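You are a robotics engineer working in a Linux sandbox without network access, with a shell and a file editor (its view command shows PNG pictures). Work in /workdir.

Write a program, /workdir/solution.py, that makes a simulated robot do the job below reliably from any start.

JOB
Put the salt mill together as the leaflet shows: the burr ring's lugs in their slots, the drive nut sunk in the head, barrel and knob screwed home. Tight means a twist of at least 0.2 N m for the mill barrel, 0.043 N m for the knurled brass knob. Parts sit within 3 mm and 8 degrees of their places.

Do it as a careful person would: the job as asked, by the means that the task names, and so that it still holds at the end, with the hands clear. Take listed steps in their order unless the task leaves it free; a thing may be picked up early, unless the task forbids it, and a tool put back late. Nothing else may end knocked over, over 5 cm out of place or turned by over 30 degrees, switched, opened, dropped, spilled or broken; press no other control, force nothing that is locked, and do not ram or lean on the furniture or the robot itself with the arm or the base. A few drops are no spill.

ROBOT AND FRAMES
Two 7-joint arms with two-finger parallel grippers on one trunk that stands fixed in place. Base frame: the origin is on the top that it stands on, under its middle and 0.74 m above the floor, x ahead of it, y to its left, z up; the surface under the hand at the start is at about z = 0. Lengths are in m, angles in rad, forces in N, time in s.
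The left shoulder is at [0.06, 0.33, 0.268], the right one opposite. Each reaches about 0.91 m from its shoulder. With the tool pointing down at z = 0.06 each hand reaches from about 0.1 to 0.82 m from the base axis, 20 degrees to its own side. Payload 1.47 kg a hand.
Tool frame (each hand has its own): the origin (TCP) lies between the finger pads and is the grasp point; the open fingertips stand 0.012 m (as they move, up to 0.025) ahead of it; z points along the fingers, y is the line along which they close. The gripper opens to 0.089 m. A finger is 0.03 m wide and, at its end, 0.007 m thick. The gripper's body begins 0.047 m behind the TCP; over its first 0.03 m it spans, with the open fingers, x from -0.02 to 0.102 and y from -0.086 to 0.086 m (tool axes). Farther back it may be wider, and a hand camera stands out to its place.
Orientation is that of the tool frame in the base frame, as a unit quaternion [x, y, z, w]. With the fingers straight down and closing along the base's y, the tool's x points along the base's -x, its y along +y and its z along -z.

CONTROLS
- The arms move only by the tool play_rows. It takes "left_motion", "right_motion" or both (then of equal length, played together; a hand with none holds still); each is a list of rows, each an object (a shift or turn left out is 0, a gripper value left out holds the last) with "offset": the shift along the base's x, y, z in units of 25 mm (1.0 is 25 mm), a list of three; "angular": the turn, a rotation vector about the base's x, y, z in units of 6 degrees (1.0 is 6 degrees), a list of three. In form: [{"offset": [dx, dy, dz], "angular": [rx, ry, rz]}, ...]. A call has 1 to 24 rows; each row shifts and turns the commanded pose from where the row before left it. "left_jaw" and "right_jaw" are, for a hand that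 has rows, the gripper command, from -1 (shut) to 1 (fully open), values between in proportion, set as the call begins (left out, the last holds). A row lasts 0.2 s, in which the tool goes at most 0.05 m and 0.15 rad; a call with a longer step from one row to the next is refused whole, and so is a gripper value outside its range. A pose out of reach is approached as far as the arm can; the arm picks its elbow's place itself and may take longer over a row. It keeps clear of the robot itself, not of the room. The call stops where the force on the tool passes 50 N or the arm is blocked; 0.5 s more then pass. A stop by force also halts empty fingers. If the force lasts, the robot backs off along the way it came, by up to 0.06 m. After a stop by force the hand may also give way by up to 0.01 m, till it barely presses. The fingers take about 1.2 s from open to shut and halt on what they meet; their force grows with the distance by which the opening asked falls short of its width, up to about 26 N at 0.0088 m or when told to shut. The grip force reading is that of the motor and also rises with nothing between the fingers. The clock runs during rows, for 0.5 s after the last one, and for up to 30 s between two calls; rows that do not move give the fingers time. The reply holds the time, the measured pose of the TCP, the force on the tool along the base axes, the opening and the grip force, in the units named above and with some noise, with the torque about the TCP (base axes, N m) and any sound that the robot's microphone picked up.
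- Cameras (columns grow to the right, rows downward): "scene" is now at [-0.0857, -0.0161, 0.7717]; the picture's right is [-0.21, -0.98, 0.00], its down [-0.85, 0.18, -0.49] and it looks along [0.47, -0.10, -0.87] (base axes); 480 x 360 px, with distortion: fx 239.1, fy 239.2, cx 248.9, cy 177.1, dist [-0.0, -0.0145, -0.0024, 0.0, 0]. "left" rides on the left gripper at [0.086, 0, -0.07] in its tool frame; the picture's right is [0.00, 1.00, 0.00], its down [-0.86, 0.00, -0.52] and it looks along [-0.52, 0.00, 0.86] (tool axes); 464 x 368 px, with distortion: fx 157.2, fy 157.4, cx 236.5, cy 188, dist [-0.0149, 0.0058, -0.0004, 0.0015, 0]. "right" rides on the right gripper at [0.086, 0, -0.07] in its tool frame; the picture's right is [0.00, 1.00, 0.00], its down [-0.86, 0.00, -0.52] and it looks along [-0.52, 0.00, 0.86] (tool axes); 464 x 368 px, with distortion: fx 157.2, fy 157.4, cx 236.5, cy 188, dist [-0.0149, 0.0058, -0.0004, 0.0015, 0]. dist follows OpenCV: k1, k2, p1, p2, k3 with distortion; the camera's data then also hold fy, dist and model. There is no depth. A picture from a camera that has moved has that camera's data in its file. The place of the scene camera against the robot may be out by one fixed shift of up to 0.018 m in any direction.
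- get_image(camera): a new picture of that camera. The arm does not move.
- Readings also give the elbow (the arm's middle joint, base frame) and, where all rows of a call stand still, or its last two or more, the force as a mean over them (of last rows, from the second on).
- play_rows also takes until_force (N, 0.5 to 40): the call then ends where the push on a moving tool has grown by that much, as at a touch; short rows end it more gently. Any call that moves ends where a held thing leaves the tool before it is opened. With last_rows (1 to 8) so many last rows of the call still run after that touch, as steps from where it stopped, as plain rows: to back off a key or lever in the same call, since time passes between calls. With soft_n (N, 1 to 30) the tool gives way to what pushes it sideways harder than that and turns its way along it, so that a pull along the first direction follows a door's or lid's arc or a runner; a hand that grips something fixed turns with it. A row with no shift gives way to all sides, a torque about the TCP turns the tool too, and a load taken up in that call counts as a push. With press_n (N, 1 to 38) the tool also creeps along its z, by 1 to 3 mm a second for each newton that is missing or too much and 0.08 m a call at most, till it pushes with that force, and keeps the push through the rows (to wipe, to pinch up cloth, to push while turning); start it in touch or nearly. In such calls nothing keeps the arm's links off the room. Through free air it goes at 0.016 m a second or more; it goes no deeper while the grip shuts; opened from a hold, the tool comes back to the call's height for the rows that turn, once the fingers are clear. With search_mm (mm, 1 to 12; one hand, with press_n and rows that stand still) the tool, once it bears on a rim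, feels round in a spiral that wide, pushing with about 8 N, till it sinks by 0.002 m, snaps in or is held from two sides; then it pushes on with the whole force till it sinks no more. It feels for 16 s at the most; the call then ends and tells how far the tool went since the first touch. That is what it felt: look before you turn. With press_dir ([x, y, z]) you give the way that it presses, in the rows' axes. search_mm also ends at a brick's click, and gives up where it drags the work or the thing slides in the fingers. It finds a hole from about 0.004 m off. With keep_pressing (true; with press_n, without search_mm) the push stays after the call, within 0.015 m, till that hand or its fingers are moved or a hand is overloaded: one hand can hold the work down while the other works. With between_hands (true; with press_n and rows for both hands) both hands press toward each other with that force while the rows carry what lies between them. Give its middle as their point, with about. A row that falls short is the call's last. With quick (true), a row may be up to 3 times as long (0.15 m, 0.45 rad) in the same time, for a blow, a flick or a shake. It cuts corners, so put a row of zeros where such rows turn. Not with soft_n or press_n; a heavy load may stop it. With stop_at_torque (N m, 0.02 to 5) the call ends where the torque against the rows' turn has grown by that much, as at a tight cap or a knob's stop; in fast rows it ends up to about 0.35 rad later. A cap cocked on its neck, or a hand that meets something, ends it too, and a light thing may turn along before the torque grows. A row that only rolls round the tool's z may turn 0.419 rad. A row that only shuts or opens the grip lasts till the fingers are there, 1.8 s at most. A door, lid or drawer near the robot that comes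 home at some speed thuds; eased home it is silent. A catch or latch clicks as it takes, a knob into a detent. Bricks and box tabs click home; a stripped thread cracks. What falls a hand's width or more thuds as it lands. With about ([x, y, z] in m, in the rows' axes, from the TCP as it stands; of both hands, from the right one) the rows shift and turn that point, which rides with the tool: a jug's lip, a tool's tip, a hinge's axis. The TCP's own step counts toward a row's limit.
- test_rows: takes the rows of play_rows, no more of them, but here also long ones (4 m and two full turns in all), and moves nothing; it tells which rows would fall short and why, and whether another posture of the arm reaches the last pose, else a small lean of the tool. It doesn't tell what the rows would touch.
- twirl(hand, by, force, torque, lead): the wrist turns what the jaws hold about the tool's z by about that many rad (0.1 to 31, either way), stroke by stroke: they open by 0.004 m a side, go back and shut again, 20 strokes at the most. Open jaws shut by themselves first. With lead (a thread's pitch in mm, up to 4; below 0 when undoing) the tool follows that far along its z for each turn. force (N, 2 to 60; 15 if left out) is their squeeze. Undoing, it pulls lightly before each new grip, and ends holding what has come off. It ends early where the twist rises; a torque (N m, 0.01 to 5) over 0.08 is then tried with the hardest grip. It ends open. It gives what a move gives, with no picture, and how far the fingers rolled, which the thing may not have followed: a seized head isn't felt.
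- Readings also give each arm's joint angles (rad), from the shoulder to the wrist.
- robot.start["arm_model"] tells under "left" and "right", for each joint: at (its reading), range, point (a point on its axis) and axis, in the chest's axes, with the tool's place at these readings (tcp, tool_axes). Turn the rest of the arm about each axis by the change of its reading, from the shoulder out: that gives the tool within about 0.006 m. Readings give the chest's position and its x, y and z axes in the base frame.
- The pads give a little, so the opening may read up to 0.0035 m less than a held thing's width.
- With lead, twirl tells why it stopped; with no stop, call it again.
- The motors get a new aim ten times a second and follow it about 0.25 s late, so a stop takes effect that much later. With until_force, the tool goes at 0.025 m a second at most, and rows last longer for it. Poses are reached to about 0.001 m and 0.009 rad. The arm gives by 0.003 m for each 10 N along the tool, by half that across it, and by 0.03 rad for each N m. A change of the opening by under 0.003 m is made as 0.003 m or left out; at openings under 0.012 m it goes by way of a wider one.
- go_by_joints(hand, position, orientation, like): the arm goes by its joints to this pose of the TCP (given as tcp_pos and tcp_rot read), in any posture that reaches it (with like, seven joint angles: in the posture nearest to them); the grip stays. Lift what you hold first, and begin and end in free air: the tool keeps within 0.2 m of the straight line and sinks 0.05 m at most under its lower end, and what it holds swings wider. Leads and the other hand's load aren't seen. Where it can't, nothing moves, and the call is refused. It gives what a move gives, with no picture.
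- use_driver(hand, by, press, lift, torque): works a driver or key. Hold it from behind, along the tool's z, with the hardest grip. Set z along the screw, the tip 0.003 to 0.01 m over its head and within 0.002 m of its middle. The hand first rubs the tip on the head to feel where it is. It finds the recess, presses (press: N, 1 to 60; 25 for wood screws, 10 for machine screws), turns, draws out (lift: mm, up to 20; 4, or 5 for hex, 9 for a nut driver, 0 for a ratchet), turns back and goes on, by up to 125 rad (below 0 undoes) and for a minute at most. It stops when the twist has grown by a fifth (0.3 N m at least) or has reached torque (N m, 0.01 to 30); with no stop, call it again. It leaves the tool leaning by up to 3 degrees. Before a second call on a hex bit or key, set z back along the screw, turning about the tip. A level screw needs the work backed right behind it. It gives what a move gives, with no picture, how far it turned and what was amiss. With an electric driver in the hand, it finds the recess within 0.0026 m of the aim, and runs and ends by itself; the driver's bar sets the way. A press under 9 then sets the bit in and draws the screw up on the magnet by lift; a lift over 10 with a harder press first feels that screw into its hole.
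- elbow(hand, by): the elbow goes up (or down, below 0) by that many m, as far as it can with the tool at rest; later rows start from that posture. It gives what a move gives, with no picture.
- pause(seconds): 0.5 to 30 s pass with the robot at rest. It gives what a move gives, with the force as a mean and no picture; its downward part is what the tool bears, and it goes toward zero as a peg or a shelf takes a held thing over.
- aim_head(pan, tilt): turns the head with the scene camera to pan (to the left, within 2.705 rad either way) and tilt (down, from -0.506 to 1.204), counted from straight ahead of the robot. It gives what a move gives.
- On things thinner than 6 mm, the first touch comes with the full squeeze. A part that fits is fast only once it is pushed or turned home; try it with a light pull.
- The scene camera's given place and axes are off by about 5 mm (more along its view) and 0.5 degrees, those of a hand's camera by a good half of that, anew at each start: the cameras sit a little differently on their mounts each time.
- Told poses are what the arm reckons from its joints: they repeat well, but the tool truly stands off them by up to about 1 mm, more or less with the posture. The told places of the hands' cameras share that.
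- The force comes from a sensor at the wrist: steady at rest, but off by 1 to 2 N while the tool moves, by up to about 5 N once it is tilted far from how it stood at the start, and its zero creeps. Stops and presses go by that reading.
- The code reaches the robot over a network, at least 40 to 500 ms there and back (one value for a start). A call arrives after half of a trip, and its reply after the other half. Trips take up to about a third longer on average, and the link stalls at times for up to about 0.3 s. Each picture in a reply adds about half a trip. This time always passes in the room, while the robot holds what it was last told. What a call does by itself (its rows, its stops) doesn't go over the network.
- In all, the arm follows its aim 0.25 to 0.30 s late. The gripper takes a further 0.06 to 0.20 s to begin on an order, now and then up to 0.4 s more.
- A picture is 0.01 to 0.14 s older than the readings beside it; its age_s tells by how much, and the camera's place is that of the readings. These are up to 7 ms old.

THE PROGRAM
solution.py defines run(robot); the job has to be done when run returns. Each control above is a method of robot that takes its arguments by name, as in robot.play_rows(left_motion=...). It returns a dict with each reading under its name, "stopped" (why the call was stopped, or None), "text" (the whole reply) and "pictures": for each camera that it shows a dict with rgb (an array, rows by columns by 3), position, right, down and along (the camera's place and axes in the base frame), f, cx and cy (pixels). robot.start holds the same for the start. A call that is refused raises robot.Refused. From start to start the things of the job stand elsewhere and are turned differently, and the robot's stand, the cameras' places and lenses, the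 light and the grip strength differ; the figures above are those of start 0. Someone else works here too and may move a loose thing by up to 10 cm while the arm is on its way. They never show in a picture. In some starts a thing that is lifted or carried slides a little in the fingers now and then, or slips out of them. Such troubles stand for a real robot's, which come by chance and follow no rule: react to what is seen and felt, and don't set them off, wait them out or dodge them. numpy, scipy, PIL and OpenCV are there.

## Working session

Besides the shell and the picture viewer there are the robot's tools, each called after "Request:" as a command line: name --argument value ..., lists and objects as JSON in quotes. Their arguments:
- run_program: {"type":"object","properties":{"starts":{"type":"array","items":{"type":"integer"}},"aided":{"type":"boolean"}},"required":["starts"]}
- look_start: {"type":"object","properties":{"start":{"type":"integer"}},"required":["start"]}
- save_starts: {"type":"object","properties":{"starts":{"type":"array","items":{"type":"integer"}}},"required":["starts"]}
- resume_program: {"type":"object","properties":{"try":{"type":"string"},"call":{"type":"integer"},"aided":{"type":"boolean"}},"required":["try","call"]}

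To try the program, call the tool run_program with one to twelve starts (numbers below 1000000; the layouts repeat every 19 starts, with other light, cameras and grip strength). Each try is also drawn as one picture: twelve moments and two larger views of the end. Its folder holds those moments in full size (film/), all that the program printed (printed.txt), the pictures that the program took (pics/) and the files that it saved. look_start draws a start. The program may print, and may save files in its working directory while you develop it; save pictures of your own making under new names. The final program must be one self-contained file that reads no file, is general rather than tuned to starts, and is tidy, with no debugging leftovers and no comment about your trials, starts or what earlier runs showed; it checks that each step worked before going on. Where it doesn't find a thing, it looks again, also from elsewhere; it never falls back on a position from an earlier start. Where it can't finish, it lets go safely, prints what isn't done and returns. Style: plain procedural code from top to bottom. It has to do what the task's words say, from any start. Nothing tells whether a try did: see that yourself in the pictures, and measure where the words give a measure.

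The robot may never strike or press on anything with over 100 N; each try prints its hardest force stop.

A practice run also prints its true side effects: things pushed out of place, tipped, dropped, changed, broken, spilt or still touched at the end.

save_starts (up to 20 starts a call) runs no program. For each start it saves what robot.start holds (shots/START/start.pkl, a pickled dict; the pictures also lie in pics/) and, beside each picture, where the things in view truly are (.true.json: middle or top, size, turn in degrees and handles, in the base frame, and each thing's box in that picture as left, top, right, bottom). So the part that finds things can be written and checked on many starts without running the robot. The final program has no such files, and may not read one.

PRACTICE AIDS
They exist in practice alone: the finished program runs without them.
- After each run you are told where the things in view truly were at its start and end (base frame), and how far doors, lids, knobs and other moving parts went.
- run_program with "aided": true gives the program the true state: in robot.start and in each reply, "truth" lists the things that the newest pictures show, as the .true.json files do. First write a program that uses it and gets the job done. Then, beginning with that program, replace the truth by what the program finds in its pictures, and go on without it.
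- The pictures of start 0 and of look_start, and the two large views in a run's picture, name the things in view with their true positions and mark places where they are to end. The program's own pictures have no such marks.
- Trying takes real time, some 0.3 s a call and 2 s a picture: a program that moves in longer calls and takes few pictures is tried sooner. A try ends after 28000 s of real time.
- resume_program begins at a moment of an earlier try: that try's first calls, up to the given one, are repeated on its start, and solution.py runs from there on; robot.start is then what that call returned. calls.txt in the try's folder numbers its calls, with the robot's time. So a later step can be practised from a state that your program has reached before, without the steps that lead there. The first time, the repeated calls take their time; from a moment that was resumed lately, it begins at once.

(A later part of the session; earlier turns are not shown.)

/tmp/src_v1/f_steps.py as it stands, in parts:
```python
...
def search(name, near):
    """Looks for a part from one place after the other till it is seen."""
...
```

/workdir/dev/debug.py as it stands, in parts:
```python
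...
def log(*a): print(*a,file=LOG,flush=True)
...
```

Request:
run_program --starts '[1,2,3,7,8,10,12,13,15,16,17,18]' --aided true

```text
start 1: the program ran to its end; ended at 431 s after 391 calls; force stops 0; side effects: none; picture: runs/019_start1/film.png
truly, at the start (base frame, m): mill foot middle [0.097, -0.15, 0.015], turned 34.0 degrees; mill spindle middle [0.441, -0.146, 0.027], turned -82.0 degrees; mill spring middle [0.296, -0.196, 0.012], turned 170.0 degrees; burr ring middle [0.336, 0.106, 0.014], turned -158.0 degrees; brass band middle [0.274, -0.022, 0.004], turned -151.0 degrees; guide bush middle [0.333, -0.11, 0.009], turned -79.0 degrees; mill head middle [0.227, -0.17, 0.019], turned -3.0 degrees; hexagon drive nut middle [0.458, 0.224, 0.007], turned 30.0 degrees; mill barrel middle [0.335, -0.32, 0.049], turned -14.0 degrees; knurled brass knob middle [0.353, -0.058, 0.01], turned -76.0 degrees; salt mill leaflet middle [0.61, -0.175, 0.133], turned -93.0 degrees; spindle rest middle [0.446, -0.186, 0.014], turned -82.0 degrees; hinge pin middle [0.345, 0.282, 0.02], turned -79.0 degrees; light switch rocker middle [0.736, -0.4, 0.453], turned to 7.0 degrees (shut -7.0, open 7.0); pin rest middle [0.345, 0.3, 0.01], turned -90.0 degrees; reamer cone middle [0.45, 0.335, 0.018], turned -90.0 degrees
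truly, at the end (base frame, m): mill foot middle [0.431, 0.035, 0.015], turned 0.0 degrees; mill spindle middle [0.176, -0.019, 0.006], turned -121.0 degrees; mill spring middle [0.296, -0.196, 0.012], turned 170.0 degrees; burr ring middle [0.336, 0.106, 0.014], turned -158.0 degrees; brass band middle [0.42, -0.17, 0.011], turned -148.0 degrees; guide bush middle [0.333, -0.11, 0.009], turned -79.0 degrees; mill head middle [0.227, -0.17, 0.019], turned -3.0 degrees; hexagon drive nut middle [0.458, 0.224, 0.007], turned 30.0 degrees; mill barrel middle [0.335, -0.32, 0.049], turned -14.0 degrees; knurled brass knob middle [0.353, -0.058, 0.01], turned -76.0 degrees
truly, parts that move: light switch rocker turns from -7 (shut) to 7 (open) degrees: 7 at the start, 7 to 7 on the way, 7 at the end
spindle: the spindle sticks 9 mm above its seat
spindle: the spindle sticks 9 mm above its seat
spindle: the spindle is no longer where it was
spindle: the spindle is no longer where it was
spindle: the hands cannot get at the spindle
spindle: the hands cannot get at the spindle
Not done: spindle, spring, ring, barrel, screwing of the barrel, band, bush, head, nut, knob, screwing of the knob

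start 2: the program ran to its end; ended at 855 s after 620 calls; force stops 0; side effects: none; picture: runs/019_start2/film.png
truly, at the start (base frame, m): mill foot middle [0.374, -0.038, 0.015], turned -126.0 degrees; mill spindle middle [0.461, -0.154, 0.027], turned -85.0 degrees; mill spring middle [0.421, 0.12, 0.006], turned 18.0 degrees; burr ring middle [0.206, -0.091, 0.014], turned 126.0 degrees; brass band middle [0.436, 0.078, 0.004], turned 172.0 degrees; guide bush middle [0.317, 0.064, 0.009], turned 93.0 degrees; mill head middle [0.297, -0.264, 0.019], turned -119.0 degrees; hexagon drive nut middle [0.317, -0.114, 0.007], turned 92.0 degrees; mill barrel middle [0.085, -0.116, 0.049], turned 101.0 degrees; knurled brass knob middle [0.436, -0.359, 0.01], turned -24.0 degrees; hinge pin middle [0.345, 0.282, 0.02], turned -79.0 degrees; pin rest middle [0.345, 0.3, 0.01], turned -90.0 degrees; reamer cone middle [0.45, 0.335, 0.018], turned -90.0 degrees; pin cap middle [0.345, 0.334, 0.02], turned 67.0 degrees; salt mill leaflet middle [0.608, -0.125, 0.133], turned -91.0 degrees; spindle rest middle [0.464, -0.195, 0.014], turned -85.0 degrees
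truly, at the end (base frame, m): mill foot middle [0.373, -0.038, 0.015], turned -101.0 degrees; mill spindle middle [0.373, -0.039, 0.086], turned 121.0 degrees; mill spring middle [0.373, -0.039, 0.04], turned -2.0 degrees; brass band middle [0.373, -0.038, 0.107], turned -141.0 degrees; guide bush middle [0.373, -0.039, 0.116], turned 124.0 degrees; mill head middle [0.373, -0.039, 0.13], turned 42.0 degrees; hexagon drive nut middle [0.373, -0.039, 0.149], turned -143.0 degrees; mill barrel middle [0.373, -0.038, 0.067], turned 97.0 degrees; knurled brass knob middle [0.373, -0.039, 0.167], turned 42.0 degrees; press lever middle [0.36, 0.585, 0.031], turned -90.0 degrees
The salt mill is assembled.

start 3: the program ran to its end; ended at 1148 s after 914 calls; force stops 0; side effects: none; picture: runs/019_start3/film.png
truly, at the start (base frame, m): mill foot middle [0.383, -0.047, 0.015], turned -163.0 degrees; mill spindle middle [0.455, -0.166, 0.027], turned -90.0 degrees; mill spring middle [0.443, 0.025, 0.012], turned -153.0 degrees; burr ring middle [0.348, 0.166, 0.014], turned -20.0 degrees; brass band middle [0.209, -0.048, 0.004], turned 50.0 degrees; guide bush middle [0.206, -0.124, 0.009], turned -74.0 degrees; mill head middle [0.174, -0.252, 0.019], turned 31.0 degrees; hexagon drive nut middle [0.375, 0.055, 0.007], turned 23.0 degrees; mill barrel middle [0.359, -0.178, 0.049], turned 130.0 degrees; knurled brass knob middle [0.25, -0.221, 0.01], turned -101.0 degrees; salt mill leaflet middle [0.61, -0.085, 0.133], turned -96.0 degrees; spindle rest middle [0.455, -0.207, 0.014], turned -90.0 degrees; hinge pin middle [0.345, 0.282, 0.02], turned -79.0 degrees; light switch rocker middle [0.736, -0.4, 0.453], turned to 7.0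 degrees (shut -7.0, open 7.0); reamer cone middle [0.45, 0.335, 0.018], turned -90.0 degrees; pin rest middle [0.345, 0.3, 0.01], turned -90.0 degrees
truly, at the end (base frame, m): mill foot middle [0.334, -0.04, 0.015], turned 164.0 degrees; mill spindle middle [0.334, -0.04, 0.086], turned 154.0 degrees; burr ring middle [0.334, -0.04, 0.028], turned -18.0 degrees; mill head middle [0.334, -0.04, 0.13], turned 2.0 degrees; hexagon drive nut middle [0.334, -0.04, 0.149], turned 58.0 degrees; mill barrel middle [0.334, -0.04, 0.067], turned 68.0 degrees
truly, parts that move: light switch rocker turns from -7 (shut) to 7 (open) degrees: 7 at the start, 7 to 7 on the way, 7 at the end
ring: there was no room round the mill
knob: stopped in row 8 (right hand): the held thing left the tool; the commanded pose is now the measured one
knob: the hands cannot get at the knob
knob: the hands cannot get at the knob
knob: the hands cannot get at the knob
knob: the hands cannot get at the knob
knob: the hands cannot get at the knob
Not done: knob, screwing of the knob

start 7: the program ran to its end; ended at 1432 s after 865 calls; force stops 0; side effects: none; picture: runs/019_start7/film.png
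truly, at the start (base frame, m): mill foot middle [0.296, -0.307, 0.015], turned -174.0 degrees; mill spindle middle [0.455, -0.381, 0.027], turned -80.0 degrees; mill spring middle [0.171, -0.517, 0.012], turned 44.0 degrees; burr ring middle [0.278, -0.212, 0.014], turned 178.0 degrees; brass band middle [0.141, -0.179, 0.004], turned -47.0 degrees; guide bush middle [0.2, -0.274, 0.009], turned 78.0 degrees; mill head middle [0.327, -0.056, 0.019], turned -14.0 degrees; hexagon drive nut middle [0.417, -0.228, 0.007], turned 52.0 degrees; mill barrel middle [0.176, -0.436, 0.049], turned 13.0 degrees; knurled brass knob middle [0.288, -0.401, 0.01], turned -65.0 degrees; hinge pin middle [0.345, 0.082, 0.02], turned -79.0 degrees; reamer cone middle [0.45, 0.135, 0.018], turned -90.0 degrees; spindle rest middle [0.462, -0.421, 0.014], turned -80.0 degrees; pin rest middle [0.345, 0.1, 0.01], turned -90.0 degrees; pin cap middle [0.345, 0.134, 0.02], turned 67.0 degrees; salt mill leaflet middle [0.634, -0.268, 0.133], turned -90.0 degrees
truly, at the end (base frame, m): mill foot middle [0.441, -0.131, 0.015], turned -128.0 degrees; mill spindle middle [0.441, -0.13, 0.086], turned -83.0 degrees; burr ring middle [0.441, -0.13, 0.028], turned -126.0 degrees; brass band middle [0.441, -0.131, 0.107], turned -71.0 degrees; mill head middle [0.441, -0.13, 0.13], turned 48.0 degrees; hexagon drive nut middle [0.441, -0.13, 0.149], turned -76.0 degrees; mill barrel middle [0.441, -0.131, 0.067], turned 21.0 degrees; knurled brass knob middle [0.441, -0.13, 0.167], turned 93.0 degrees
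truly, parts that move: light switch rocker turns from -7 (shut) to 7 (open) degrees: 7 at the start, 7 to 7 on the way, 7 at the end
ring: the ring's lugs do not find their slots
head: the head is no longer where it was
The salt mill is assembled.

start 8: the program ran to its end; ended at 372 s after 238 calls; force stops 0; side effects: none; picture: runs/019_start8/film.png
truly, at the start (base frame, m): mill foot middle [0.135, -0.049, 0.015], turned 82.0 degrees; mill spindle middle [0.352, -0.178, 0.027], turned -75.0 degrees; burr ring middle [0.232, -0.039, 0.014], turned -12.0 degrees; brass band middle [0.233, -0.149, 0.004], turned -78.0 degrees; guide bush middle [0.143, -0.164, 0.009], turned 176.0 degrees; mill head middle [0.33, 0.056, 0.019], turned 118.0 degrees; hexagon drive nut middle [0.214, 0.174, 0.007], turned 116.0 degrees; mill barrel middle [0.247, -0.248, 0.049], turned 33.0 degrees; knurled brass knob middle [0.263, -0.339, 0.01], turned 162.0 degrees; salt mill leaflet middle [0.567, -0.141, 0.133], turned -85.0 degrees; spindle rest middle [0.363, -0.218, 0.014], turned -75.0 degrees; hinge pin middle [0.295, 0.282, 0.02], turned -79.0 degrees; reamer cone middle [0.4, 0.335, 0.018], turned -90.0 degrees
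truly, at the end (base frame, m): mill foot middle [0.39, -0.04, 0.015], turned 15.0 degrees; mill spindle middle [0.352, -0.178, 0.027], turned -75.0 degrees; burr ring middle [0.232, -0.039, 0.014], turned -12.0 degrees; brass band middle [0.233, -0.149, 0.004], turned -78.0 degrees; guide bush middle [0.143, -0.164, 0.009], turned 176.0 degrees; mill head middle [0.33, 0.056, 0.019], turned 118.0 degrees; hexagon drive nut middle [0.214, 0.174, 0.007], turned 116.0 degrees; mill barrel middle [0.247, -0.248, 0.049], turned 33.0 degrees; knurled brass knob middle [0.263, -0.339, 0.01], turned 162.0 degrees
the spindle is nowhere to be seen
Not done: spindle, spring, ring, barrel, screwing of the barrel, band, bush, head, nut, knob, screwing of the knob

start 10: the program ran to its end; ended at 952 s after 642 calls; force stops 0; side effects: none; picture: runs/019_start10/film.png
truly, at the start (base frame, m): mill foot middle [0.361, -0.184, 0.015], turned -6.0 degrees; mill spindle middle [0.451, -0.149, 0.027], turned -90.0 degrees; mill spring middle [0.402, -0.376, 0.012], turned 113.0 degrees; burr ring middle [0.368, -0.062, 0.014], turned -95.0 degrees; brass band middle [0.262, -0.313, 0.004], turned 14.0 degrees; guide bush middle [0.367, 0.166, 0.009], turned 151.0 degrees; mill head middle [0.24, 0.02, 0.019], turned -159.0 degrees; hexagon drive nut middle [0.332, 0.021, 0.007], turned -26.0 degrees; mill barrel middle [0.376, -0.286, 0.049], turned -90.0 degrees; knurled brass knob middle [0.234, -0.157, 0.01], turned 176.0 degrees; salt mill leaflet middle [0.616, -0.052, 0.133], turned -85.0 degrees; light switch rocker middle [0.736, -0.4, 0.453], turned to 7.0 degrees (shut -7.0, open 7.0); spindle rest middle [0.451, -0.19, 0.014],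 turned -90.0 degrees; hinge pin middle [0.345, 0.282, 0.02], turned -79.0 degrees
truly, at the end (base frame, m): mill foot middle [0.424, 0.072, 0.015], turned -43.0 degrees; mill spindle middle [0.424, 0.072, 0.086], turned -107.0 degrees; burr ring middle [0.424, 0.072, 0.028], turned -41.0 degrees; brass band middle [0.424, 0.073, 0.107], turned 46.0 degrees; guide bush middle [0.424, 0.073, 0.116], turned 123.0 degrees; mill head middle [0.424, 0.072, 0.13], turned -68.0 degrees; hexagon drive nut middle [0.424, 0.072, 0.149], turned -12.0 degrees; mill barrel middle [0.424, 0.072, 0.067], turned -90.0 degrees; knurled brass knob middle [0.424, 0.072, 0.167], turned -95.0 degrees
truly, parts that move: light switch rocker turns from -7 (shut) to 7 (open) degrees: 7 at the start, 7 to 7 on the way, 7 at the end
The salt mill is assembled.

start 12: the program ran to its end; ended at 1581 s after 1229 calls; force stops 0; side effects: none; picture: runs/019_start12/film.png
truly, at the start (base frame, m): mill foot middle [0.284, 0.076, 0.015], turned 97.0 degrees; mill spindle middle [0.416, -0.293, 0.027], turned -89.0 degrees; mill spring middle [0.362, -0.195, 0.012], turned -144.0 degrees; burr ring middle [0.206, 0.036, 0.014], turned 30.0 degrees; brass band middle [0.309, -0.057, 0.004], turned -117.0 degrees; guide bush middle [0.254, -0.203, 0.009], turned 88.0 degrees; mill head middle [0.276, -0.363, 0.019], turned -64.0 degrees; hexagon drive nut middle [0.317, -0.222, 0.007], turned -86.0 degrees; mill barrel middle [0.148, -0.188, 0.049], turned 74.0 degrees; knurled brass knob middle [0.276, -0.292, 0.01], turned -132.0 degrees; spindle rest middle [0.416, -0.334, 0.014], turned -89.0 degrees; salt mill leaflet middle [0.579, -0.246, 0.133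], turned -91.0 degrees; light switch rocker middle [0.686, -0.5, 0.453], turned to 7.0 degrees (shut -7.0, open 7.0); hinge pin middle [0.295, 0.182, 0.02], turned -79.0 degrees; reamer cone middle [0.4, 0.235, 0.018], turned -90.0 degrees; pin rest middle [0.295, 0.2, 0.01], turned -90.0 degrees
truly, at the end (base frame, m): mill foot middle [0.404, 0.019, 0.015], turned 11.0 degrees; mill spindle middle [0.405, 0.019, 0.086], turned 27.0 degrees; mill spring middle [0.404, 0.02, 0.04], turned 136.0 degrees; burr ring middle [0.404, 0.019, 0.028], turned 11.0 degrees; brass band middle [0.405, 0.02, 0.107], turned -164.0 degrees; guide bush middle [0.405, 0.019, 0.116], turned 107.0 degrees; mill head middle [0.405, 0.019, 0.13], turned 26.0 degrees; hexagon drive nut middle [0.49, 0.027, 0.01], turned 33.0 degrees; mill barrel middle [0.404, 0.019, 0.067], turned -43.0 degrees; knurled brass knob middle [0.276, -0.292, 0.01], turned -132.0 degrees; press lever middle [0.31, 0.485, 0.031], turned -90.0 degrees
truly, parts that move: light switch rocker turns from -7 (shut) to 7 (open) degrees: 7 at the start, 7 to 7 on the way, 7 at the end
ring: stopped in row 4 (right hand): the held thing left the tool; the commanded pose is now the measured one
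ring: the ring's lugs do not find their slots
ring: the ring's lugs do not find their slots
nut: stopped in row 7 (right hand): the held thing left the tool; the commanded pose is now the measured one
nut: the hands cannot get at the nut
nut: the hands cannot get at the nut
nut: the hands cannot get at the nut
nut: the hands cannot get at the nut
nut: the hands cannot get at the nut
Not done: nut, knob, screwing of the knob

start 13: the program ran to its end; ended at 961 s after 663 calls; force stops 0; side effects: none; picture: runs/019_start13/film.png
truly, at the start (base frame, m): mill foot middle [0.296, -0.269, 0.015], turned -110.0 degrees; mill spindle middle [0.444, -0.101, 0.027], turned -88.0 degrees; mill spring middle [0.486, -0.264, 0.012], turned 4.0 degrees; burr ring middle [0.326, 0.063, 0.014], turned -4.0 degrees; brass band middle [0.393, 0.177, 0.004], turned -155.0 degrees; guide bush middle [0.223, -0.209, 0.009], turned -86.0 degrees; mill head middle [0.36, -0.087, 0.019], turned -66.0 degrees; hexagon drive nut middle [0.217, -0.042, 0.007], turned 20.0 degrees; mill barrel middle [0.392, -0.301, 0.049], turned -161.0 degrees; knurled brass knob middle [0.395, 0.07, 0.01], turned -72.0 degrees; salt mill leaflet middle [0.612, -0.155, 0.133], turned -92.0 degrees; spindle rest middle [0.445, -0.142, 0.014], turned -88.0 degrees; hinge pin middle [0.345, 0.282, 0.02], turned -79.0 degrees; pin rest middle [0.345, 0.3, 0.01], turned -90.0 degrees; reamer cone middle [0.45, 0.335, 0.018], turned -90.0 degrees; pin cap middle [0.345, 0.334, 0.02], turned 67.0 degrees
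truly, at the end (base frame, m): mill foot middle [0.249, -0.116, 0.015], turned -178.0 degrees; mill spindle middle [0.248, -0.116, 0.086], turned -59.0 degrees; mill spring middle [0.248, -0.116, 0.04], turned -178.0 degrees; burr ring middle [0.248, -0.116, 0.028], turned 3.0 degrees; brass band middle [0.249, -0.116, 0.107], turned -162.0 degrees; guide bush middle [0.248, -0.116, 0.116], turned 8.0 degrees; mill head middle [0.248, -0.116, 0.13], turned 72.0 degrees; mill barrel middle [0.249, -0.116, 0.067], turned -142.0 degrees; knurled brass knob middle [0.248, -0.116, 0.167], turned 51.0 degrees
The salt mill is assembled.

start 15: the program ran to its end; ended at 509 s after 342 calls; force stops 0; side effects: none; picture: runs/019_start15/film.png
truly, at the start (base frame, m): mill foot middle [0.271, -0.12, 0.015], turned -84.0 degrees; mill spindle middle [0.427, -0.122, 0.027], turned -78.0 degrees; mill spring middle [0.427, -0.354, 0.012], turned -82.0 degrees; burr ring middle [0.364, -0.322, 0.014], turned 158.0 degrees; brass band middle [0.307, -0.214, 0.004], turned -101.0 degrees; guide bush middle [0.41, 0.015, 0.009], turned 149.0 degrees; mill head middle [0.286, 0.076, 0.019], turned 180.0 degrees; hexagon drive nut middle [0.431, 0.146, 0.007], turned 116.0 degrees; mill barrel middle [0.183, -0.154, 0.049], turned -65.0 degrees; knurled brass knob middle [0.339, -0.051, 0.01], turned 118.0 degrees; salt mill leaflet middle [0.596, -0.077, 0.133], turned -88.0 degrees; spindle rest middle [0.435, -0.162, 0.014], turned -78.0 degrees; hinge pin middle [0.345, 0.282, 0.02], turned -79.0 degrees
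truly, at the end (base frame, m): mill foot middle [0.228, -0.036, 0.015], turned -31.0 degrees; mill spindle middle [0.345, -0.209, 0.006], turned 5.0 degrees; mill spring middle [0.427, -0.354, 0.012], turned -82.0 degrees; burr ring middle [0.364, -0.322, 0.014], turned 158.0 degrees; brass band middle [0.307, -0.214, 0.004], turned -101.0 degrees; guide bush middle [0.41, 0.015, 0.009], turned 149.0 degrees; mill head middle [0.286, 0.076, 0.019], turned 180.0 degrees; hexagon drive nut middle [0.431, 0.146, 0.007], turned 116.0 degrees; mill barrel middle [0.183, -0.154, 0.049], turned -65.0 degrees; knurled brass knob middle [0.339, -0.051, 0.01], turned 118.0 degrees; juice cup middle [0.26, 0.695, 0.031], turned -90.0 degrees
spindle: the spindle sticks 11 mm above its seat
spindle: the spindle sticks 11 mm above its seat
spindle: the grip on the spindle failed
spindle: the grip on the spindle failed
spindle: the grip on the spindle failed
spindle: the grip on the spindle failed
Not done: spindle, spring, ring, barrel, screwing of the barrel, band, bush, head, nut, knob, screwing of the knob

start 16: the program ran to its end; ended at 1071 s after 645 calls; force stops 0; side effects: none; picture: runs/019_start16/film.png
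truly, at the start (base frame, m): mill foot middle [0.163, -0.543, 0.015], turned -33.0 degrees; mill spindle middle [0.436, -0.364, 0.027], turned -85.0 degrees; mill spring middle [0.395, -0.227, 0.012], turned -13.0 degrees; burr ring middle [0.181, -0.279, 0.014], turned -49.0 degrees; brass band middle [0.366, -0.095, 0.004], turned -86.0 degrees; guide bush middle [0.196, -0.202, 0.009], turned -123.0 degrees; mill head middle [0.268, -0.477, 0.019], turned 106.0 degrees; hexagon drive nut middle [0.343, -0.299, 0.007], turned -14.0 degrees; mill barrel middle [0.332, -0.587, 0.049], turned -43.0 degrees; knurled brass knob middle [0.293, -0.277, 0.01], turned 167.0 degrees; hinge pin middle [0.345, 0.082, 0.02], turned -79.0 degrees; reamer cone middle [0.45, 0.135, 0.018], turned -90.0 degrees; pin rest middle [0.345, 0.1, 0.01], turned -90.0 degrees; salt mill leaflet middle [0.633, -0.32, 0.133], turned -90.0 degrees; pin cap middle [0.345, 0.134, 0.02], turned 67.0 degrees; ball knob middle [0.25, 0.11, 0.015], turned -90.0 degrees
truly, at the end (base frame, m): mill foot middle [0.269, -0.018, 0.015], turned 19.0 degrees; mill spindle middle [0.269, -0.018, 0.086], turned -159.0 degrees; mill spring middle [0.268, -0.018, 0.04], turned 118.0 degrees; brass band middle [0.269, -0.018, 0.107], turned -40.0 degrees; mill head middle [0.269, -0.018, 0.13], turned -88.0 degrees; hexagon drive nut middle [0.269, -0.018, 0.149], turned -153.0 degrees; mill barrel middle [0.269, -0.018, 0.067], turned 19.0 degrees; knurled brass knob middle [0.269, -0.018, 0.167], turned -78.0 degrees
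truly, parts that move: light switch rocker turns from -7 (shut) to 7 (open) degrees: 7 at the start, 7 to 7 on the way, 7 at the end
The salt mill is assembled.

start 17: the program ran to its end; ended at 1549 s after 1194 calls; force stops 0; side effects: none; picture: runs/019_start17/film.png
truly, at the start (base frame, m): mill foot middle [0.163, -0.255, 0.015], turned -163.0 degrees; mill spindle middle [0.447, -0.194, 0.027], turned -93.0 degrees; mill spring middle [0.343, -0.032, 0.012], turned -23.0 degrees; burr ring middle [0.233, -0.311, 0.014], turned -91.0 degrees; brass band middle [0.193, -0.082, 0.004], turned -170.0 degrees; guide bush middle [0.427, 0.173, 0.009], turned 11.0 degrees; mill head middle [0.428, -0.057, 0.019], turned -56.0 degrees; hexagon drive nut middle [0.33, -0.092, 0.007], turned 95.0 degrees; mill barrel middle [0.342, -0.289, 0.049], turned 102.0 degrees; knurled brass knob middle [0.232, -0.143, 0.01], turned -127.0 degrees; salt mill leaflet middle [0.591, -0.078, 0.133], turned -89.0 degrees; spindle rest middle [0.445, -0.235, 0.014], turned -93.0 degrees; light switch rocker middle [0.736, -0.4, 0.453], turned to 7.0 degrees (shut -7.0, open 7.0); hinge pin middle [0.345, 0.282, 0.02], turned -79.0 degrees; pin rest middle [0.345, 0.3, 0.01], turned -90.0 degrees; reamer cone middle [0.45, 0.335, 0.018], turned -90.0 degrees
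truly, at the end (base frame, m): mill foot middle [0.354, 0.066, 0.015], turned 72.0 degrees; mill spindle middle [0.355, 0.066, 0.086], turned 179.0 degrees; mill spring middle [0.354, 0.066, 0.04], turned -37.0 degrees; guide bush middle [0.355, 0.066, 0.116], turned 10.0 degrees; mill head middle [0.355, 0.066, 0.13], turned 9.0 degrees; hexagon drive nut middle [0.355, 0.066, 0.149], turned 5.0 degrees; mill barrel middle [0.354, 0.066, 0.067], turned 40.0 degrees; knurled brass knob middle [0.355, 0.066, 0.167], turned -1.0 degrees
truly, parts that move: light switch rocker turns from -7 (shut) to 7 (open) degrees: 7 at the start, 7 to 7 on the way, 7 at the end
foot: the foot is no longer where it was
foot: stopped (right hand): the held thing left the tool; the commanded pose is now the measured one
barrel: stopped in row 4 (right hand): the held thing left the tool; the commanded pose is now the measured one
barrel: stopped (right hand): the held thing left the tool; the commanded pose is now the measured one
barrel: stopped in row 5 (right hand): the held thing left the tool; the commanded pose is now the measured one
nut: stopped in row 5 (right hand): the held thing left the tool; the commanded pose is now the measured one
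The salt mill is assembled.

start 18: the program ran to its end; ended at 874 s after 624 calls; force stops 0; side effects: none; picture: runs/019_start18/film.png
truly, at the start (base frame, m): mill foot middle [0.379, 0.173, 0.015], turned 140.0 degrees; mill spindle middle [0.398, -0.105, 0.027], turned -86.0 degrees; mill spring middle [0.288, -0.361, 0.012], turned 82.0 degrees; burr ring middle [0.202, -0.145, 0.014], turned -153.0 degrees; brass band middle [0.461, 0.031, 0.004], turned -90.0 degrees; guide bush middle [0.465, 0.109, 0.009], turned -157.0 degrees; mill head middle [0.189, -0.244, 0.019], turned 74.0 degrees; hexagon drive nut middle [0.327, 0.072, 0.007], turned 55.0 degrees; mill barrel middle [0.416, -0.348, 0.049], turned -163.0 degrees; knurled brass knob middle [0.29, -0.131, 0.01], turned 69.0 degrees; salt mill leaflet middle [0.614, -0.113, 0.133], turned -91.0 degrees; spindle rest middle [0.401, -0.145, 0.014], turned -86.0 degrees; light switch rocker middle [0.736, -0.4, 0.453], turned to 7.0 degrees (shut -7.0, open 7.0); hinge pin middle [0.345, 0.282, 0.02], turned -79.0 degrees
truly, at the end (base frame, m): mill foot middle [0.272, -0.021, 0.015], turned 76.0 degrees; mill spindle middle [0.272, -0.021, 0.086], turned 56.0 degrees; mill spring middle [0.272, -0.021, 0.04], turned -149.0 degrees; brass band middle [0.273, -0.021, 0.107], turned -75.0 degrees; guide bush middle [0.272, -0.021, 0.116], turned -143.0 degrees; mill head middle [0.272, -0.021, 0.13], turned -143.0 degrees; hexagon drive nut middle [0.272, -0.021, 0.149], turned 153.0 degrees; mill barrel middle [0.272, -0.021, 0.067], turned -161.0 degrees; knurled brass knob middle [0.272, -0.021, 0.167], turned -169.0 degrees; press lever middle [0.36,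 0.585, 0.031], turned -90.0 degrees
truly, parts that move: light switch rocker turns from -7 (shut) to 7 (open) degrees: 7 at the start, 7 to 7 on the way, 7 at the end
The salt mill is assembled.
```

```bash
cd /workdir; grep -n -m1 "PRE spindle" runs/019_start1/log.txt | cut -c1-10; awk '/PRE spindle/{f=1} f{print; n++} n>24{exit}' runs/019_start1/log.txt | cut -c1-190; echo; awk '/PRE spindle/{f=1} f{print; n++} n>20{exit}' runs/019_start15/log.txt | cut -c1-190; grep -h "MILL" runs/019_start1/log.txt runs/019_start15/log.txt | cut -c1-150
```

```text
72:PRE spi
PRE spindle [ 440.23 -145.93   27.  ] yaw 98 true (441,-146 y-82 t90 z17) oblique [-1.02 -0.17 -0.79] 0.59
  97 t125 r pick_up/take/lower_round [ 436.2 -117.6   40.1] y98 t-38 F 0.5 0.0 0.6 Mz -0.04 w20.9 q3 0.0 q7 2.6  
  98 t127 r take/shut_on/set_jaws [ 436.2 -117.6   40.2] y98 t-38 F 0.6 -0.3 0.8 Mz -0.02 w5.3 q3 0.0 q7 2.6  
  99 t128 r pick_up/take/move_by [ 436.6 -117.    80.1] y98 t-38 F 0.5 -0.2 -0.1 Mz -0.04 w5.3 q3 0.0 q7 2.5 up62.9 off(-1 -1 1 0)
  100 test right hand would fall short: row 1 (row 1: the arm would meet the robot's body; short by 0.105 m and 1.868 rad; another posture of the arm reaches the last pose)
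  101 t130 r thread_on/approach/travel [ 436.3 -117.3  201. ] y97 t-38 F 0.3 -0.4 -0.1 Mz -0.02 w5.3 q3 0.0 q7 2.4 up183.8 off(-0 0 1 -0)
  102 t134 r approach/travel/swing [426.   51.8 199.6] y-75 t52 F 0.4 -0.3 -0.2 Mz -0.04 w5.3 q3 0.0 q7 -0.7 up85.5 off(-1 0 2 4)
  104 t136 r thread_on/approach/travel [426.2  51.7 155.8] y-75 t52 F 0.5 -0.1 0.5 Mz -0.04 w5.3 q3 0.0 q7 -0.7 up41.6 off(-1 1 2 4)
OVER spindle [428.61  39.12  44.95] [0.48 0.13 5.7 ] 0.41 true (430,37 y105 t4 z45) mill True [ 0.13  0.37 -0.17] 0.43
  108 t141 r thread_on/feel_down/move_by [426.3  52.  123.7] y-75 t52 F 0.6 -0.2 1.2 Mz -0.05 w5.3 q3 0.0 q7 -0.6 up9.6 off(-2 1 2 4) TOUCH
  109 t142 r thread_on [426.1  51.9 126.9] y-75 t52 F 0.3 -0.3 0.0 Mz -0.02 w5.3 q3 0.0 q7 -0.7 up12.7 off(-1 1 2 4)
  110 t143 r thread_on/feel_down/move_by [426.1  52.  123.8] y-75 t52 F 0.5 -0.2 0.9 Mz -0.06 w5.3 q3 0.0 q7 -0.7 up9.7 off(-1 1 2 4) TOUCH
  111 t144 r thread_on [427.   52.1 126.3] y-75 t52 F 0.1 0.2 -0.3 Mz -0.06 w5.3 q3 0.0 q7 -0.7 up12.1 off(-2 0 2 4)
  112 t146 r thread_on/feel_down/move_by [427.   52.1 123.9] y-75 t52 F 0.3 0.1 0.9 Mz -0.04 w5.3 q3 0.0 q7 -0.7 up9.7 off(-2 1 2 4) TOUCH
  113 t147 r thread_on [426.5  53.2 127.5] y-75 t52 F 0.1 -0.3 0.6 Mz 0.01 w5.3 q3 0.0 q7 -0.7 up13.3 off(-2 0 2 4)
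  114 t148 r thread_on/feel_down/move_by [426.6  53.5 123.8] y-75 t52 F 0.3 -0.5 1.1 Mz -0.02 w5.3 q3 0.0 q7 -0.7 up9.7 off(-2 0 2 4) TOUCH
  115 t149 r thread_on [424.8  52.5 126.2] y-75 t52 F 0.4 -0.4 0.0 Mz -0.04 w5.3 q3 0.0 q7 -0.7 up12.0 off(-2 0 2 4)
  116 t151 r thread_on/feel_down/move_by [425.2  53.3 123.6] y-75 t52 F 0.4 -0.3 0.9 Mz -0.03 w5.3 q3 0.0 q7 -0.6 up9.5 off(-2 1 2 4) TOUCH
  117 t152 r thread_on [424.7  51.7 126.6] y-75 t52 F 0.5 -0.4 0.0 Mz -0.04 w5.3 q3 0.0 q7 -0.6 up12.4 off(-1 0 2 4)
  118 t153 r thread_on/feel_down/move_by [425.   51.9 123.8] y-75 t52 F 0.4 -0.4 0.8 Mz -0.04 w5.3 q3 0.0 q7 -0.6 up9.7 off(-1 0 2 4) TOUCH
  119 t154 r thread_on [425.3  51.2 126.2] y-75 t51 F 0.1 1.1 -0.4 Mz -0.05 w5.3 q3 0.0 q7 -0.6 up12.0 off(-2 1 2 2)
  120 t155 r thread_on/feel_down/move_by [424.8  51.5 123.6] y-75 t52 F 0.5 0.4 1.2 Mz -0.03 w5.3 q3 0.0 q7 -0.6 up9.5 off(-2 1 2 4) TOUCH
  121 t156 r thread_on [426.2  50.9 126.2] y-75 t52 F -0.3 0.7 -0.5 Mz -0.03 w5.3 q3 0.0 q7 -0.6 up12.1 off(-2 1 2 4)
  122 t158 r thread_on/feel_down/move_by [426.4  51.3 123.7] y-75 t52 F 0.2 0.4 0.8 Mz -0.05 w5.3 q3 0.0 q7 -0.6 up9.6 off(-2 0 2 4) TOUCH
  123 t159 r thread_on [428.   51.5 126.5] y-75 t52 F -0.6 0.9 -0.4 Mz -0.05 w5.3 q3 0.0 q7 -0.7 up12.3 off(-1 1 2 4)

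PRE spindle [ 427.38 -122.15   27.  ] yaw 102 true (427,-122 y-78 t90 z17) oblique [-0.35  0.62 -0.27] 0.64
  99 t164 r pick_up/take/lower_round [422.  -93.9  40.3] y102 t-38 F -0.2 0.4 -1.2 Mz -0.01 w20.3 q3 -0.0 q7 2.6  
  100 t166 r take/shut_on/set_jaws [421.8 -93.9  40.5] y102 t-38 F -0.2 0.2 -1.1 Mz -0.02 w5.1 q3 -0.0 q7 2.6  
  101 t168 r pick_up/take/move_by [421.1 -93.7  80.9] y102 t-38 F 0.2 0.4 -1.8 Mz -0.03 w5.1 q3 0.0 q7 2.5 up63.1 off(-0 0 0 0)
  103 t170 r thread_on/approach/travel [421.  -94.6 200.1] y102 t-38 F 0.0 0.1 -2.1 Mz -0.02 w5.1 q3 0.0 q7 2.4 up182.4 off(-0 0 1 0)
  104 t174 r approach/travel/swing [237.4 -19.1 200.4] y-120 t52 F -0.4 0.7 -2.1 Mz 0.07 w5.1 q3 0.0 q7 0.0 up86.0 off(-1 -0 2 4)
  106 t176 r thread_on/approach/travel [237.5 -19.3 155.7] y-120 t52 F -0.5 1.0 -1.8 Mz 0.1 w5.1 q3 0.0 q7 0.0 up41.4 off(1 0 3 4)
OVER spindle [230.69 -31.48  45.  ] [ 0.43 -0.25  2.7 ] 0.51 true (229,-33 y60 t4 z41) mill True [ 1.28  0.42 -1.64] 0.44
  110 t183 r thread_on/feel_down/move_by [237.8 -19.5 127.2] y-120 t52 F -0.4 1.2 -1.0 Mz 0.1 w5.1 q3 0.0 q7 0.0 up12.9 off(1 -0 4 4) TOUCH
  111 t184 r thread_on [238.  -19.6 130.4] y-120 t52 F -0.3 0.9 -1.9 Mz 0.08 w5.1 q3 0.0 q7 0.0 up16.1 off(2 -0 4 4)
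  112 t186 r thread_on/feel_down/move_by [238.1 -18.9 127.3] y-120 t52 F -0.7 1.0 -0.8 Mz 0.11 w5.1 q3 0.0 q7 0.0 up13.0 off(2 -1 4 4) TOUCH
  113 t188 r thread_on [238.9 -20.2 130.1] y-120 t52 F -0.5 0.9 -1.9 Mz 0.08 w5.1 q3 0.0 q7 0.0 up15.8 off(2 -1 3 4)
  114 t189 r thread_on/feel_down/move_by [238.8 -20.  127.3] y-120 t52 F -0.7 0.7 -0.7 Mz 0.09 w5.1 q3 0.0 q7 0.0 up13.0 off(2 -0 3 4) TOUCH
  115 t190 r thread_on [237.8 -18.3 130.5] y-120 t52 F -0.4 0.9 -2.0 Mz 0.08 w5.1 q3 0.0 q7 0.0 up16.2 off(1 0 3 4)
  116 t192 r thread_on/feel_down/move_by [237.8 -18.4 126.9] y-120 t52 F -0.2 1.1 -1.0 Mz 0.08 w5.1 q3 0.0 q7 0.0 up12.6 off(1 -0 4 4) TOUCH
  117 t194 r thread_on [236.4 -18.1 130.4] y-120 t52 F -0.4 0.8 -2.0 Mz 0.07 w5.1 q3 0.0 q7 0.0 up16.1 off(2 -0 3 4)
  118 t195 r thread_on/feel_down/move_by [236.7 -18.7 127.2] y-120 t52 F -0.6 0.8 -0.8 Mz 0.08 w5.1 q3 0.0 q7 0.0 up12.9 off(2 -0 4 4) TOUCH
  119 t197 r thread_on [236.7 -19.3 130. ] y-120 t52 F 0.0 1.8 -2.2 Mz 0.08 w5.1 q3 0.0 q7 0.0 up15.7 off(2 -0 3 4)
  120 t198 r thread_on/feel_down/move_by [236.5 -18.9 127.4] y-120 t52 F -0.1 1.3 -1.2 Mz 0.09 w5.1 q3 0.0 q7 0.0 up13.1 off(2 0 3 4) TOUCH
  121 t200 r thread_on [236.4 -20.2 130.2] y-120 t52 F 0.2 2.8 -1.8 Mz 0.08 w5.1 q3 0.0 q7 0.0 up15.8 off(2 -0 3 4)
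  122 t202 r thread_on/feel_down/move_by [237.1 -20.3 127.5] y-120 t52 F 0.0 1.7 -1.2 Mz 0.09 w5.1 q3 0.0 q7 0.0 up13.2 off(2 -1 4 4) TOUCH
MILL foot [428.96  38.85] true (430,39 y-1 t0 z0) | foot [0. 0.] 0.45 (430,39 y-1 t0 z0) spindle (441,-146 y-82 t90 z17) slots 27
MILL foot [429.63  35.93] true (430,36 y0 t0 z0) | foot [0. 0.] 0.35 (430,36 y0 t0 z0) spindle (378,-13 y45 t48 z39) slots 58
MILL foot [430.  34.] true (431,35 y0 t0 z0) | foot [0. 0.] 0.44 (431,35 y0 t0 z0) spindle (176,-19 y-121 t93 z-8) slots 0
MILL foot [429.7  34.3] true (431,35 y0 t0 z0) | foot [0. 0.] 0.45 (431,35 y0 t0 z0) spindle (176,-19 y-121 t93 z-8) slots 0
MILL foot [430.   34.3] true (431,35 y0 t0 z0) | foot [0. 0.] 0.44 (431,35 y0 t0 z0) spindle (176,-19 y-121 t93 z-8) slots 0
MILL foot [430.  34.] true (431,35 y0 t0 z0) | foot [0. 0.] 0.44 (431,35 y0 t0 z0) spindle (176,-19 y-121 t93 z-8) slots 29
MILL foot [230.6  -31.56] true (230,-31 y-33 t0 z0) | foot [0. 0.] 0.51 (230,-31 y-33 t0 z0) spindle (427,-122 y-78 t90 z17) slots 147
MILL foot [229.19 -33.7 ] true (229,-34 y-32 t0 z0) | foot [0. 0.] 0.41 (229,-34 y-32 t0 z0) spindle (159,-32 y1 t47 z37) slots 149
MILL foot [228.74 -35.7 ] true (228,-36 y-31 t0 z0) | foot [0. 0.] 0.51 (228,-36 y-31 t0 z0) spindle (344,-209 y-66 t93 z-8) slots 147
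MILL foot [228.3  -35.56] true (228,-36 y-31 t0 z0) | foot [0. 0.] 0.53 (228,-36 y-31 t0 z0) spindle (345,-209 y6 t93 z-10) slots 149
MILL foot [228.3  -35.26] true (228,-36 y-31 t0 z0) | foot [0. 0.] 0.53 (228,-36 y-31 t0 z0) spindle (345,-209 y6 t93 z-10) slots 149
MILL foot [228.85 -35.7 ] true (228,-36 y-31 t0 z0) | foot [0. 0.] 0.53 (228,-36 y-31 t0 z0) spindle (345,-209 y5 t93 z-10) slots 149
```

```bash
cd /workdir; cat > dev/slides.py <<'E'
import re,sys,glob
import numpy as np
for f in sorted(glob.glob('/workdir/runs/%s_*/log.txt'%sys.argv[1])):
    last=None; n=''; out=[]
    for l in open(f):
        if l.startswith('PRE'): n=l.split()[1]; last=None
        m=re.search(r'off\((.*?)\)',l)
        if m:
            o=np.array(m[1].split(),float)
            if last is None: last=np.zeros(4)
            if abs(o-last).max()>2.5 and ('swing' in l or 'travel' in l or 'take' in l) : out.append('%s#%s %s %s'%(n,l.split()[0],l.split()[3].split('/')[-1],'LOST' if 'left the' in l else (o-last).astype(int)))
            last=o
    print(f.split('/')[-2][4:],'; '.join(out))
E
python dev/slides.py 019; python dev/slides.py 018
```

```text
start1 spindle#102 swing [-1  0  1  4]; spindle#146 swing [ 1  0  0 -8]; spindle#154 swing [-1  0  1  8]; spindle#198 swing [ 1  0 -1 -7]
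start10 
start12 ring#176 move_by LOST; ring#351 swing [ 0 -1  3  3]; ring#413 swing [3 0 1 2]; nut#917 travel LOST
start13 
start15 foot#60 move_by [0 0 3 0]; spindle#104 swing [-1  0  1  4]; spindle#148 swing [  0   0  -1 -10]; spindle#156 swing [ 0  0 -1 10]; spindle#200 swing [ -1   0   0 -10]
start16 
start17 foot#124 swing LOST; barrel#365 move_by LOST; barrel#474 swing LOST; barrel#578 move_by LOST; nut#915 move_by LOST
start18 
start2 
start3 head#459 travel [2 0 0 4]; knob#591 travel LOST
start7 
start8 
start0 
start20 spring#151 swing LOST; spring#257 swing [ -1   0   0 179]; spring#368 move_by [ -1  -1   0 180]; band#603 move_by LOST
start21 
start22 
start26 
start30 
```

```bash
cd /workdir; for s in 7 12; do grep -E "^(MILL|PRE|OVER|SEATED|TROUBLE)" runs/019_start$s/log.txt | awk '/SEATED spring/{f=1} /SEATED ring/{print; exit} f' | cut -c1-150; done;  awk '/OVER ring/{f=1} f{print; n++} n>22{exit}' runs/019_start7/log.txt | cut -c1-170
```

```text
SEATED spring [ 0.5  -0.29 -5.7 ] 0.30 (439,-130 y164 t0 z28)
MILL foot [ 439.58 -130.  ] true (440,-129 y-90 t0 z0) | spring [ 0.3 -0.7] 0.33 (439,-130 y164 t0 z28) spindle (440,-130 y60 t0 z4) slots 25
PRE ring [ 277.4 -212.3   14. ] yaw 178 true (278,-212 y178 t0 z0) oblique [-0.07  0.49  0.05] 0.50
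OVER ring [ 439.42 -130.    182.  ] [0.   0.85 0.7 ] 0.52 true (439,-130 y25 t0 z182) mill True [-0.79  1.3   0.61] 0.41
TROUBLE ['spring'] the ring's lugs do not find their slots
MILL foot [ 439.7  -131.04] true (439,-130 y-90 t0 z0) | spring [0.3 0. ] 0.34 (439,-131 y164 t0 z28) spindle (440,-131 y60 t0 z4) slots 60
PRE ring [ 300.3 -200.3   14. ] yaw 118 true (300,-200 y118 t0 z0) oblique [-1.05  0.54  0.81] 0.51
OVER ring [ 439.99 -130.93  181.77] [ 1.06 -0.29  0.7 ] 0.40 true (440,-131 y-120 t0 z182) mill True [ 0.21  0.97 -0.16] 0.43
SEATED ring [-0.63 -0.15  0.6 ] 0.37 (439,-131 y-92 t0 z14)
SEATED spring [ 0.28 -0.28 -6.4 ] 0.39 (400,21 y-160 t0 z28)
MILL foot [400.96  19.38] true (400,21 y74 t0 z0) | spring [-0.7 -2.3] 0.33 (400,21 y-160 t0 z28) spindle (401,21 y90 t0 z4) slots 37
PRE ring [206.72  35.02  14.  ] yaw 30 true (206,36 y30 t0 z0) oblique [-0.33  0.05  0.26] 0.58
TROUBLE ['spring'] stopped in row 4 (right hand): the held thing left the tool; the commanded pose is now the measured one
MILL foot [400.72  19.38] true (400,21 y74 t0 z0) | spring [-1.4 -2.3] 0.31 (400,21 y-160 t0 z28) spindle (401,21 y90 t0 z4) slots 102
PRE ring [186.3   64.98  16.3 ] yaw 127 true (185,66 y36 t90 z-1) oblique [-1.16  0.39  0.04] 0.56
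PRE ring [250.    29.28  16.3 ] yaw -45 true (249,30 y-135 t90 z0) oblique [0.88 0.41 1.12] 0.65
PRE ring [239.4   38.68  14.  ] yaw 121 true (239,40 y121 t0 z0) oblique [ 0.13  0.47 -0.1 ] 0.56
OVER ring [400.85  19.07 181.6 ] [ 0.13 -0.48 -2.3 ] 0.49 true (401,20 y104 t2 z179) mill True [-0.73  0.79  0.58] 0.53
TROUBLE ['spring'] the ring's lugs do not find their slots
MILL foot [402.55  19.47] true (402,21 y108 t0 z0) | spring [-2.6 -2.3] 0.38 (402,21 y-128 t0 z28) spindle (402,21 y123 t0 z4) slots 34
PRE ring [240.42  40.56  14.  ] yaw 120 true (240,41 y120 t0 z0) oblique [-0.52  0.75  0.4 ] 0.55
OVER ring [402.12  19.44 181.78] [1.11 1.11 1.  ] 0.50 true (401,21 y-146 t2 z182) mill True [-0.56  1.13  0.43] 0.55
TROUBLE ['spring'] the ring's lugs do not find their slots
MILL foot [401.26  19.38] true (401,21 y110 t0 z0) | spring [ 0.6 -2.6] 0.35 (400,21 y-126 t0 z28) spindle (401,22 y125 t0 z4) slots 83
PRE ring [240.72  40.98  14.  ] yaw 109 true (240,42 y110 t0 z0) oblique [-0.18  0.72  0.15] 0.55
OVER ring [400.68  19.28 182.43] [ 0.29 -1.11  0.4 ] 0.51 true (401,20 y83 t2 z182) mill True [-0.96  0.71  0.75] 0.56
SEATED ring [ 0.68 -0.73  0.  ] 0.43 (401,21 y110 t0 z14)
OVER ring [ 439.42 -130.    182.  ] [0.   0.85 0.7 ] 0.52 true (439,-130 y25 t0 z182) mill True [-0.79  1.3   0.61] 0.41
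  191 t302 r thread_on/feel_down/move_by [ 431.3 -130.   178.7] y-0 t38 F -0.2 1.2 0.7 Mz -0.1 w33.1 q3 0.1 q7 -1.7 up120.4 off(1 -0 -0 -0)
  192 t308 r thread_on/feel_down/move_by [ 431.1 -129.5  130.7] y-0 t38 F -0.1 1.2 0.7 Mz -0.09 w32.8 q3 0.2 q7 -1.3 up72.4 off(0 0 0 -0)
  193 t313 r thread_on/feel_down/move_by [ 431.2 -129.6   82.3] y-0 t38 F -0.2 1.2 0.7 Mz -0.1 w32.8 q3 0.2 q7 -0.9 up24.0 off(1 1 -1 -0)
  194 t316 r thread_on/feel_down/move_by [ 431.4 -130.    66.5] y-0 t38 F -0.3 1.4 1.3 Mz -0.09 w32.8 q3 0.2 q7 -0.8 up8.2 off(0 -0 0 -0) TOUCH
  195 t318 r seat_ring/move_by [ 431.2 -129.6   66.5] y-0 t38 F 0.6 0.4 3.7 Mz -0.1 w32.8 q3 0.2 q7 -0.8 up8.2 off(0 1 0 -0)
  196 t319 r seat_ring/twist [ 431.  -128.3   66.3] y-8 t38 F 0.3 1.0 4.5 Mz -0.09 w32.8 q3 0.2 q7 -0.9 up8.0 off(0 -1 -0 1)
  197 t321 r seat_ring/feel_down/move_by [ 430.8 -128.1   66.3] y-8 t38 F 0.4 1.8 2.1 Mz -0.1 w32.8 q3 0.2 q7 -0.9 up8.0 off(0 0 -0 1) TOUCH
  198 t322 r seat_ring/move_by [ 430.8 -128.1   66.3] y-8 t38 F -0.3 1.2 3.9 Mz -0.11 w32.8 q3 0.2 q7 -0.9 up8.0 off(0 0 -0 1)
  199 t324 r seat_ring/twist [ 431.3 -130.8   66.3] y8 t38 F -0.9 1.1 4.6 Mz -0.09 w32.8 q3 0.2 q7 -0.7 up8.0 off(1 -0 -1 1)
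  200 t326 r seat_ring/feel_down/move_by [ 431.  -131.    66.3] y8 t38 F -1.0 1.4 2.2 Mz -0.08 w32.8 q3 0.2 q7 -0.7 up8.0 off(0 -0 -0 -0) TOUCH
  201 t327 r seat_ring/move_by [ 431.2 -130.9   66.3] y8 t38 F -1.3 1.0 4.1 Mz -0.11 w32.8 q3 0.2 q7 -0.7 up8.0 off(1 -0 -0 1)
  202 t330 r seat_ring/twist [ 431.3 -127.4   66.4] y-16 t38 F 0.4 1.3 3.8 Mz -0.13 w32.8 q3 0.3 q7 -0.9 up8.1 off(-0 -0 0 1)
  203 t332 r seat_ring/feel_down/move_by [ 431.  -127.2   66.4] y-16 t38 F 0.3 1.9 1.3 Mz -0.11 w32.8 q3 0.3 q7 -0.9 up8.1 off(0 -0 -0 1) TOUCH
  204 t333 r seat_ring/move_by [ 431.3 -127.3   66.3] y-16 t38 F 0.0 1.1 3.2 Mz -0.13 w32.8 q3 0.3 q7 -0.9 up8.0 off(-0 -0 0 1)
  205 t337 r seat_ring/twist [ 431.4 -132.1   66.2] y16 t38 F -1.1 1.8 4.7 Mz -0.11 w32.8 q3 0.2 q7 -0.6 up7.9 off(1 -0 -1 1)
  206 t338 r seat_ring/feel_down/move_by [ 431.4 -132.1   66.3] y16 t38 F -0.6 1.6 2.3 Mz -0.09 w32.8 q3 0.2 q7 -0.6 up8.0 off(1 -0 -0 1) TOUCH
  207 t340 r seat_ring/move_by [ 431.4 -132.    66.2] y16 t38 F -1.4 0.8 4.4 Mz -0.09 w32.8 q3 0.2 q7 -0.6 up7.9 off(1 -0 -1 1)
  208 t345 r seat_ring/twist [ 431.7 -126.    66.2] y-28 t38 F 1.5 1.3 3.4 Mz -0.16 w32.8 q3 0.3 q7 -0.8 up7.9 off(0 -0 -0 1)
  209 t346 r seat_ring/feel_down/move_by [ 431.4 -125.9   66.2] y-28 t38 F 1.0 2.0 1.1 Mz -0.16 w32.8 q3 0.3 q7 -0.8 up7.9 off(0 -0 -0 1) TOUCH
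  210 t347 r seat_ring/move_by [ 431.5 -125.9   66.2] y-28 t38 F 0.5 1.3 2.7 Mz -0.17 w32.8 q3 0.3 q7 -0.8 up7.9 off(0 -0 -0 1)
  211 t353 r seat_ring/twist [ 431.2 -132.6   66.4] y19 t38 F -0.1 1.9 3.6 Mz -0.1 w32.8 q3 0.2 q7 -0.5 up8.1 off(0 -0 -0 1)
  212 t355 r seat_ring/twist [ 432.  -133.9   66.4] y28 t38 F -1.7 1.2 5.8 Mz -0.12 w32.8 q3 0.3 q7 -0.1 up8.1 off(-0 -0 0 -0)
```

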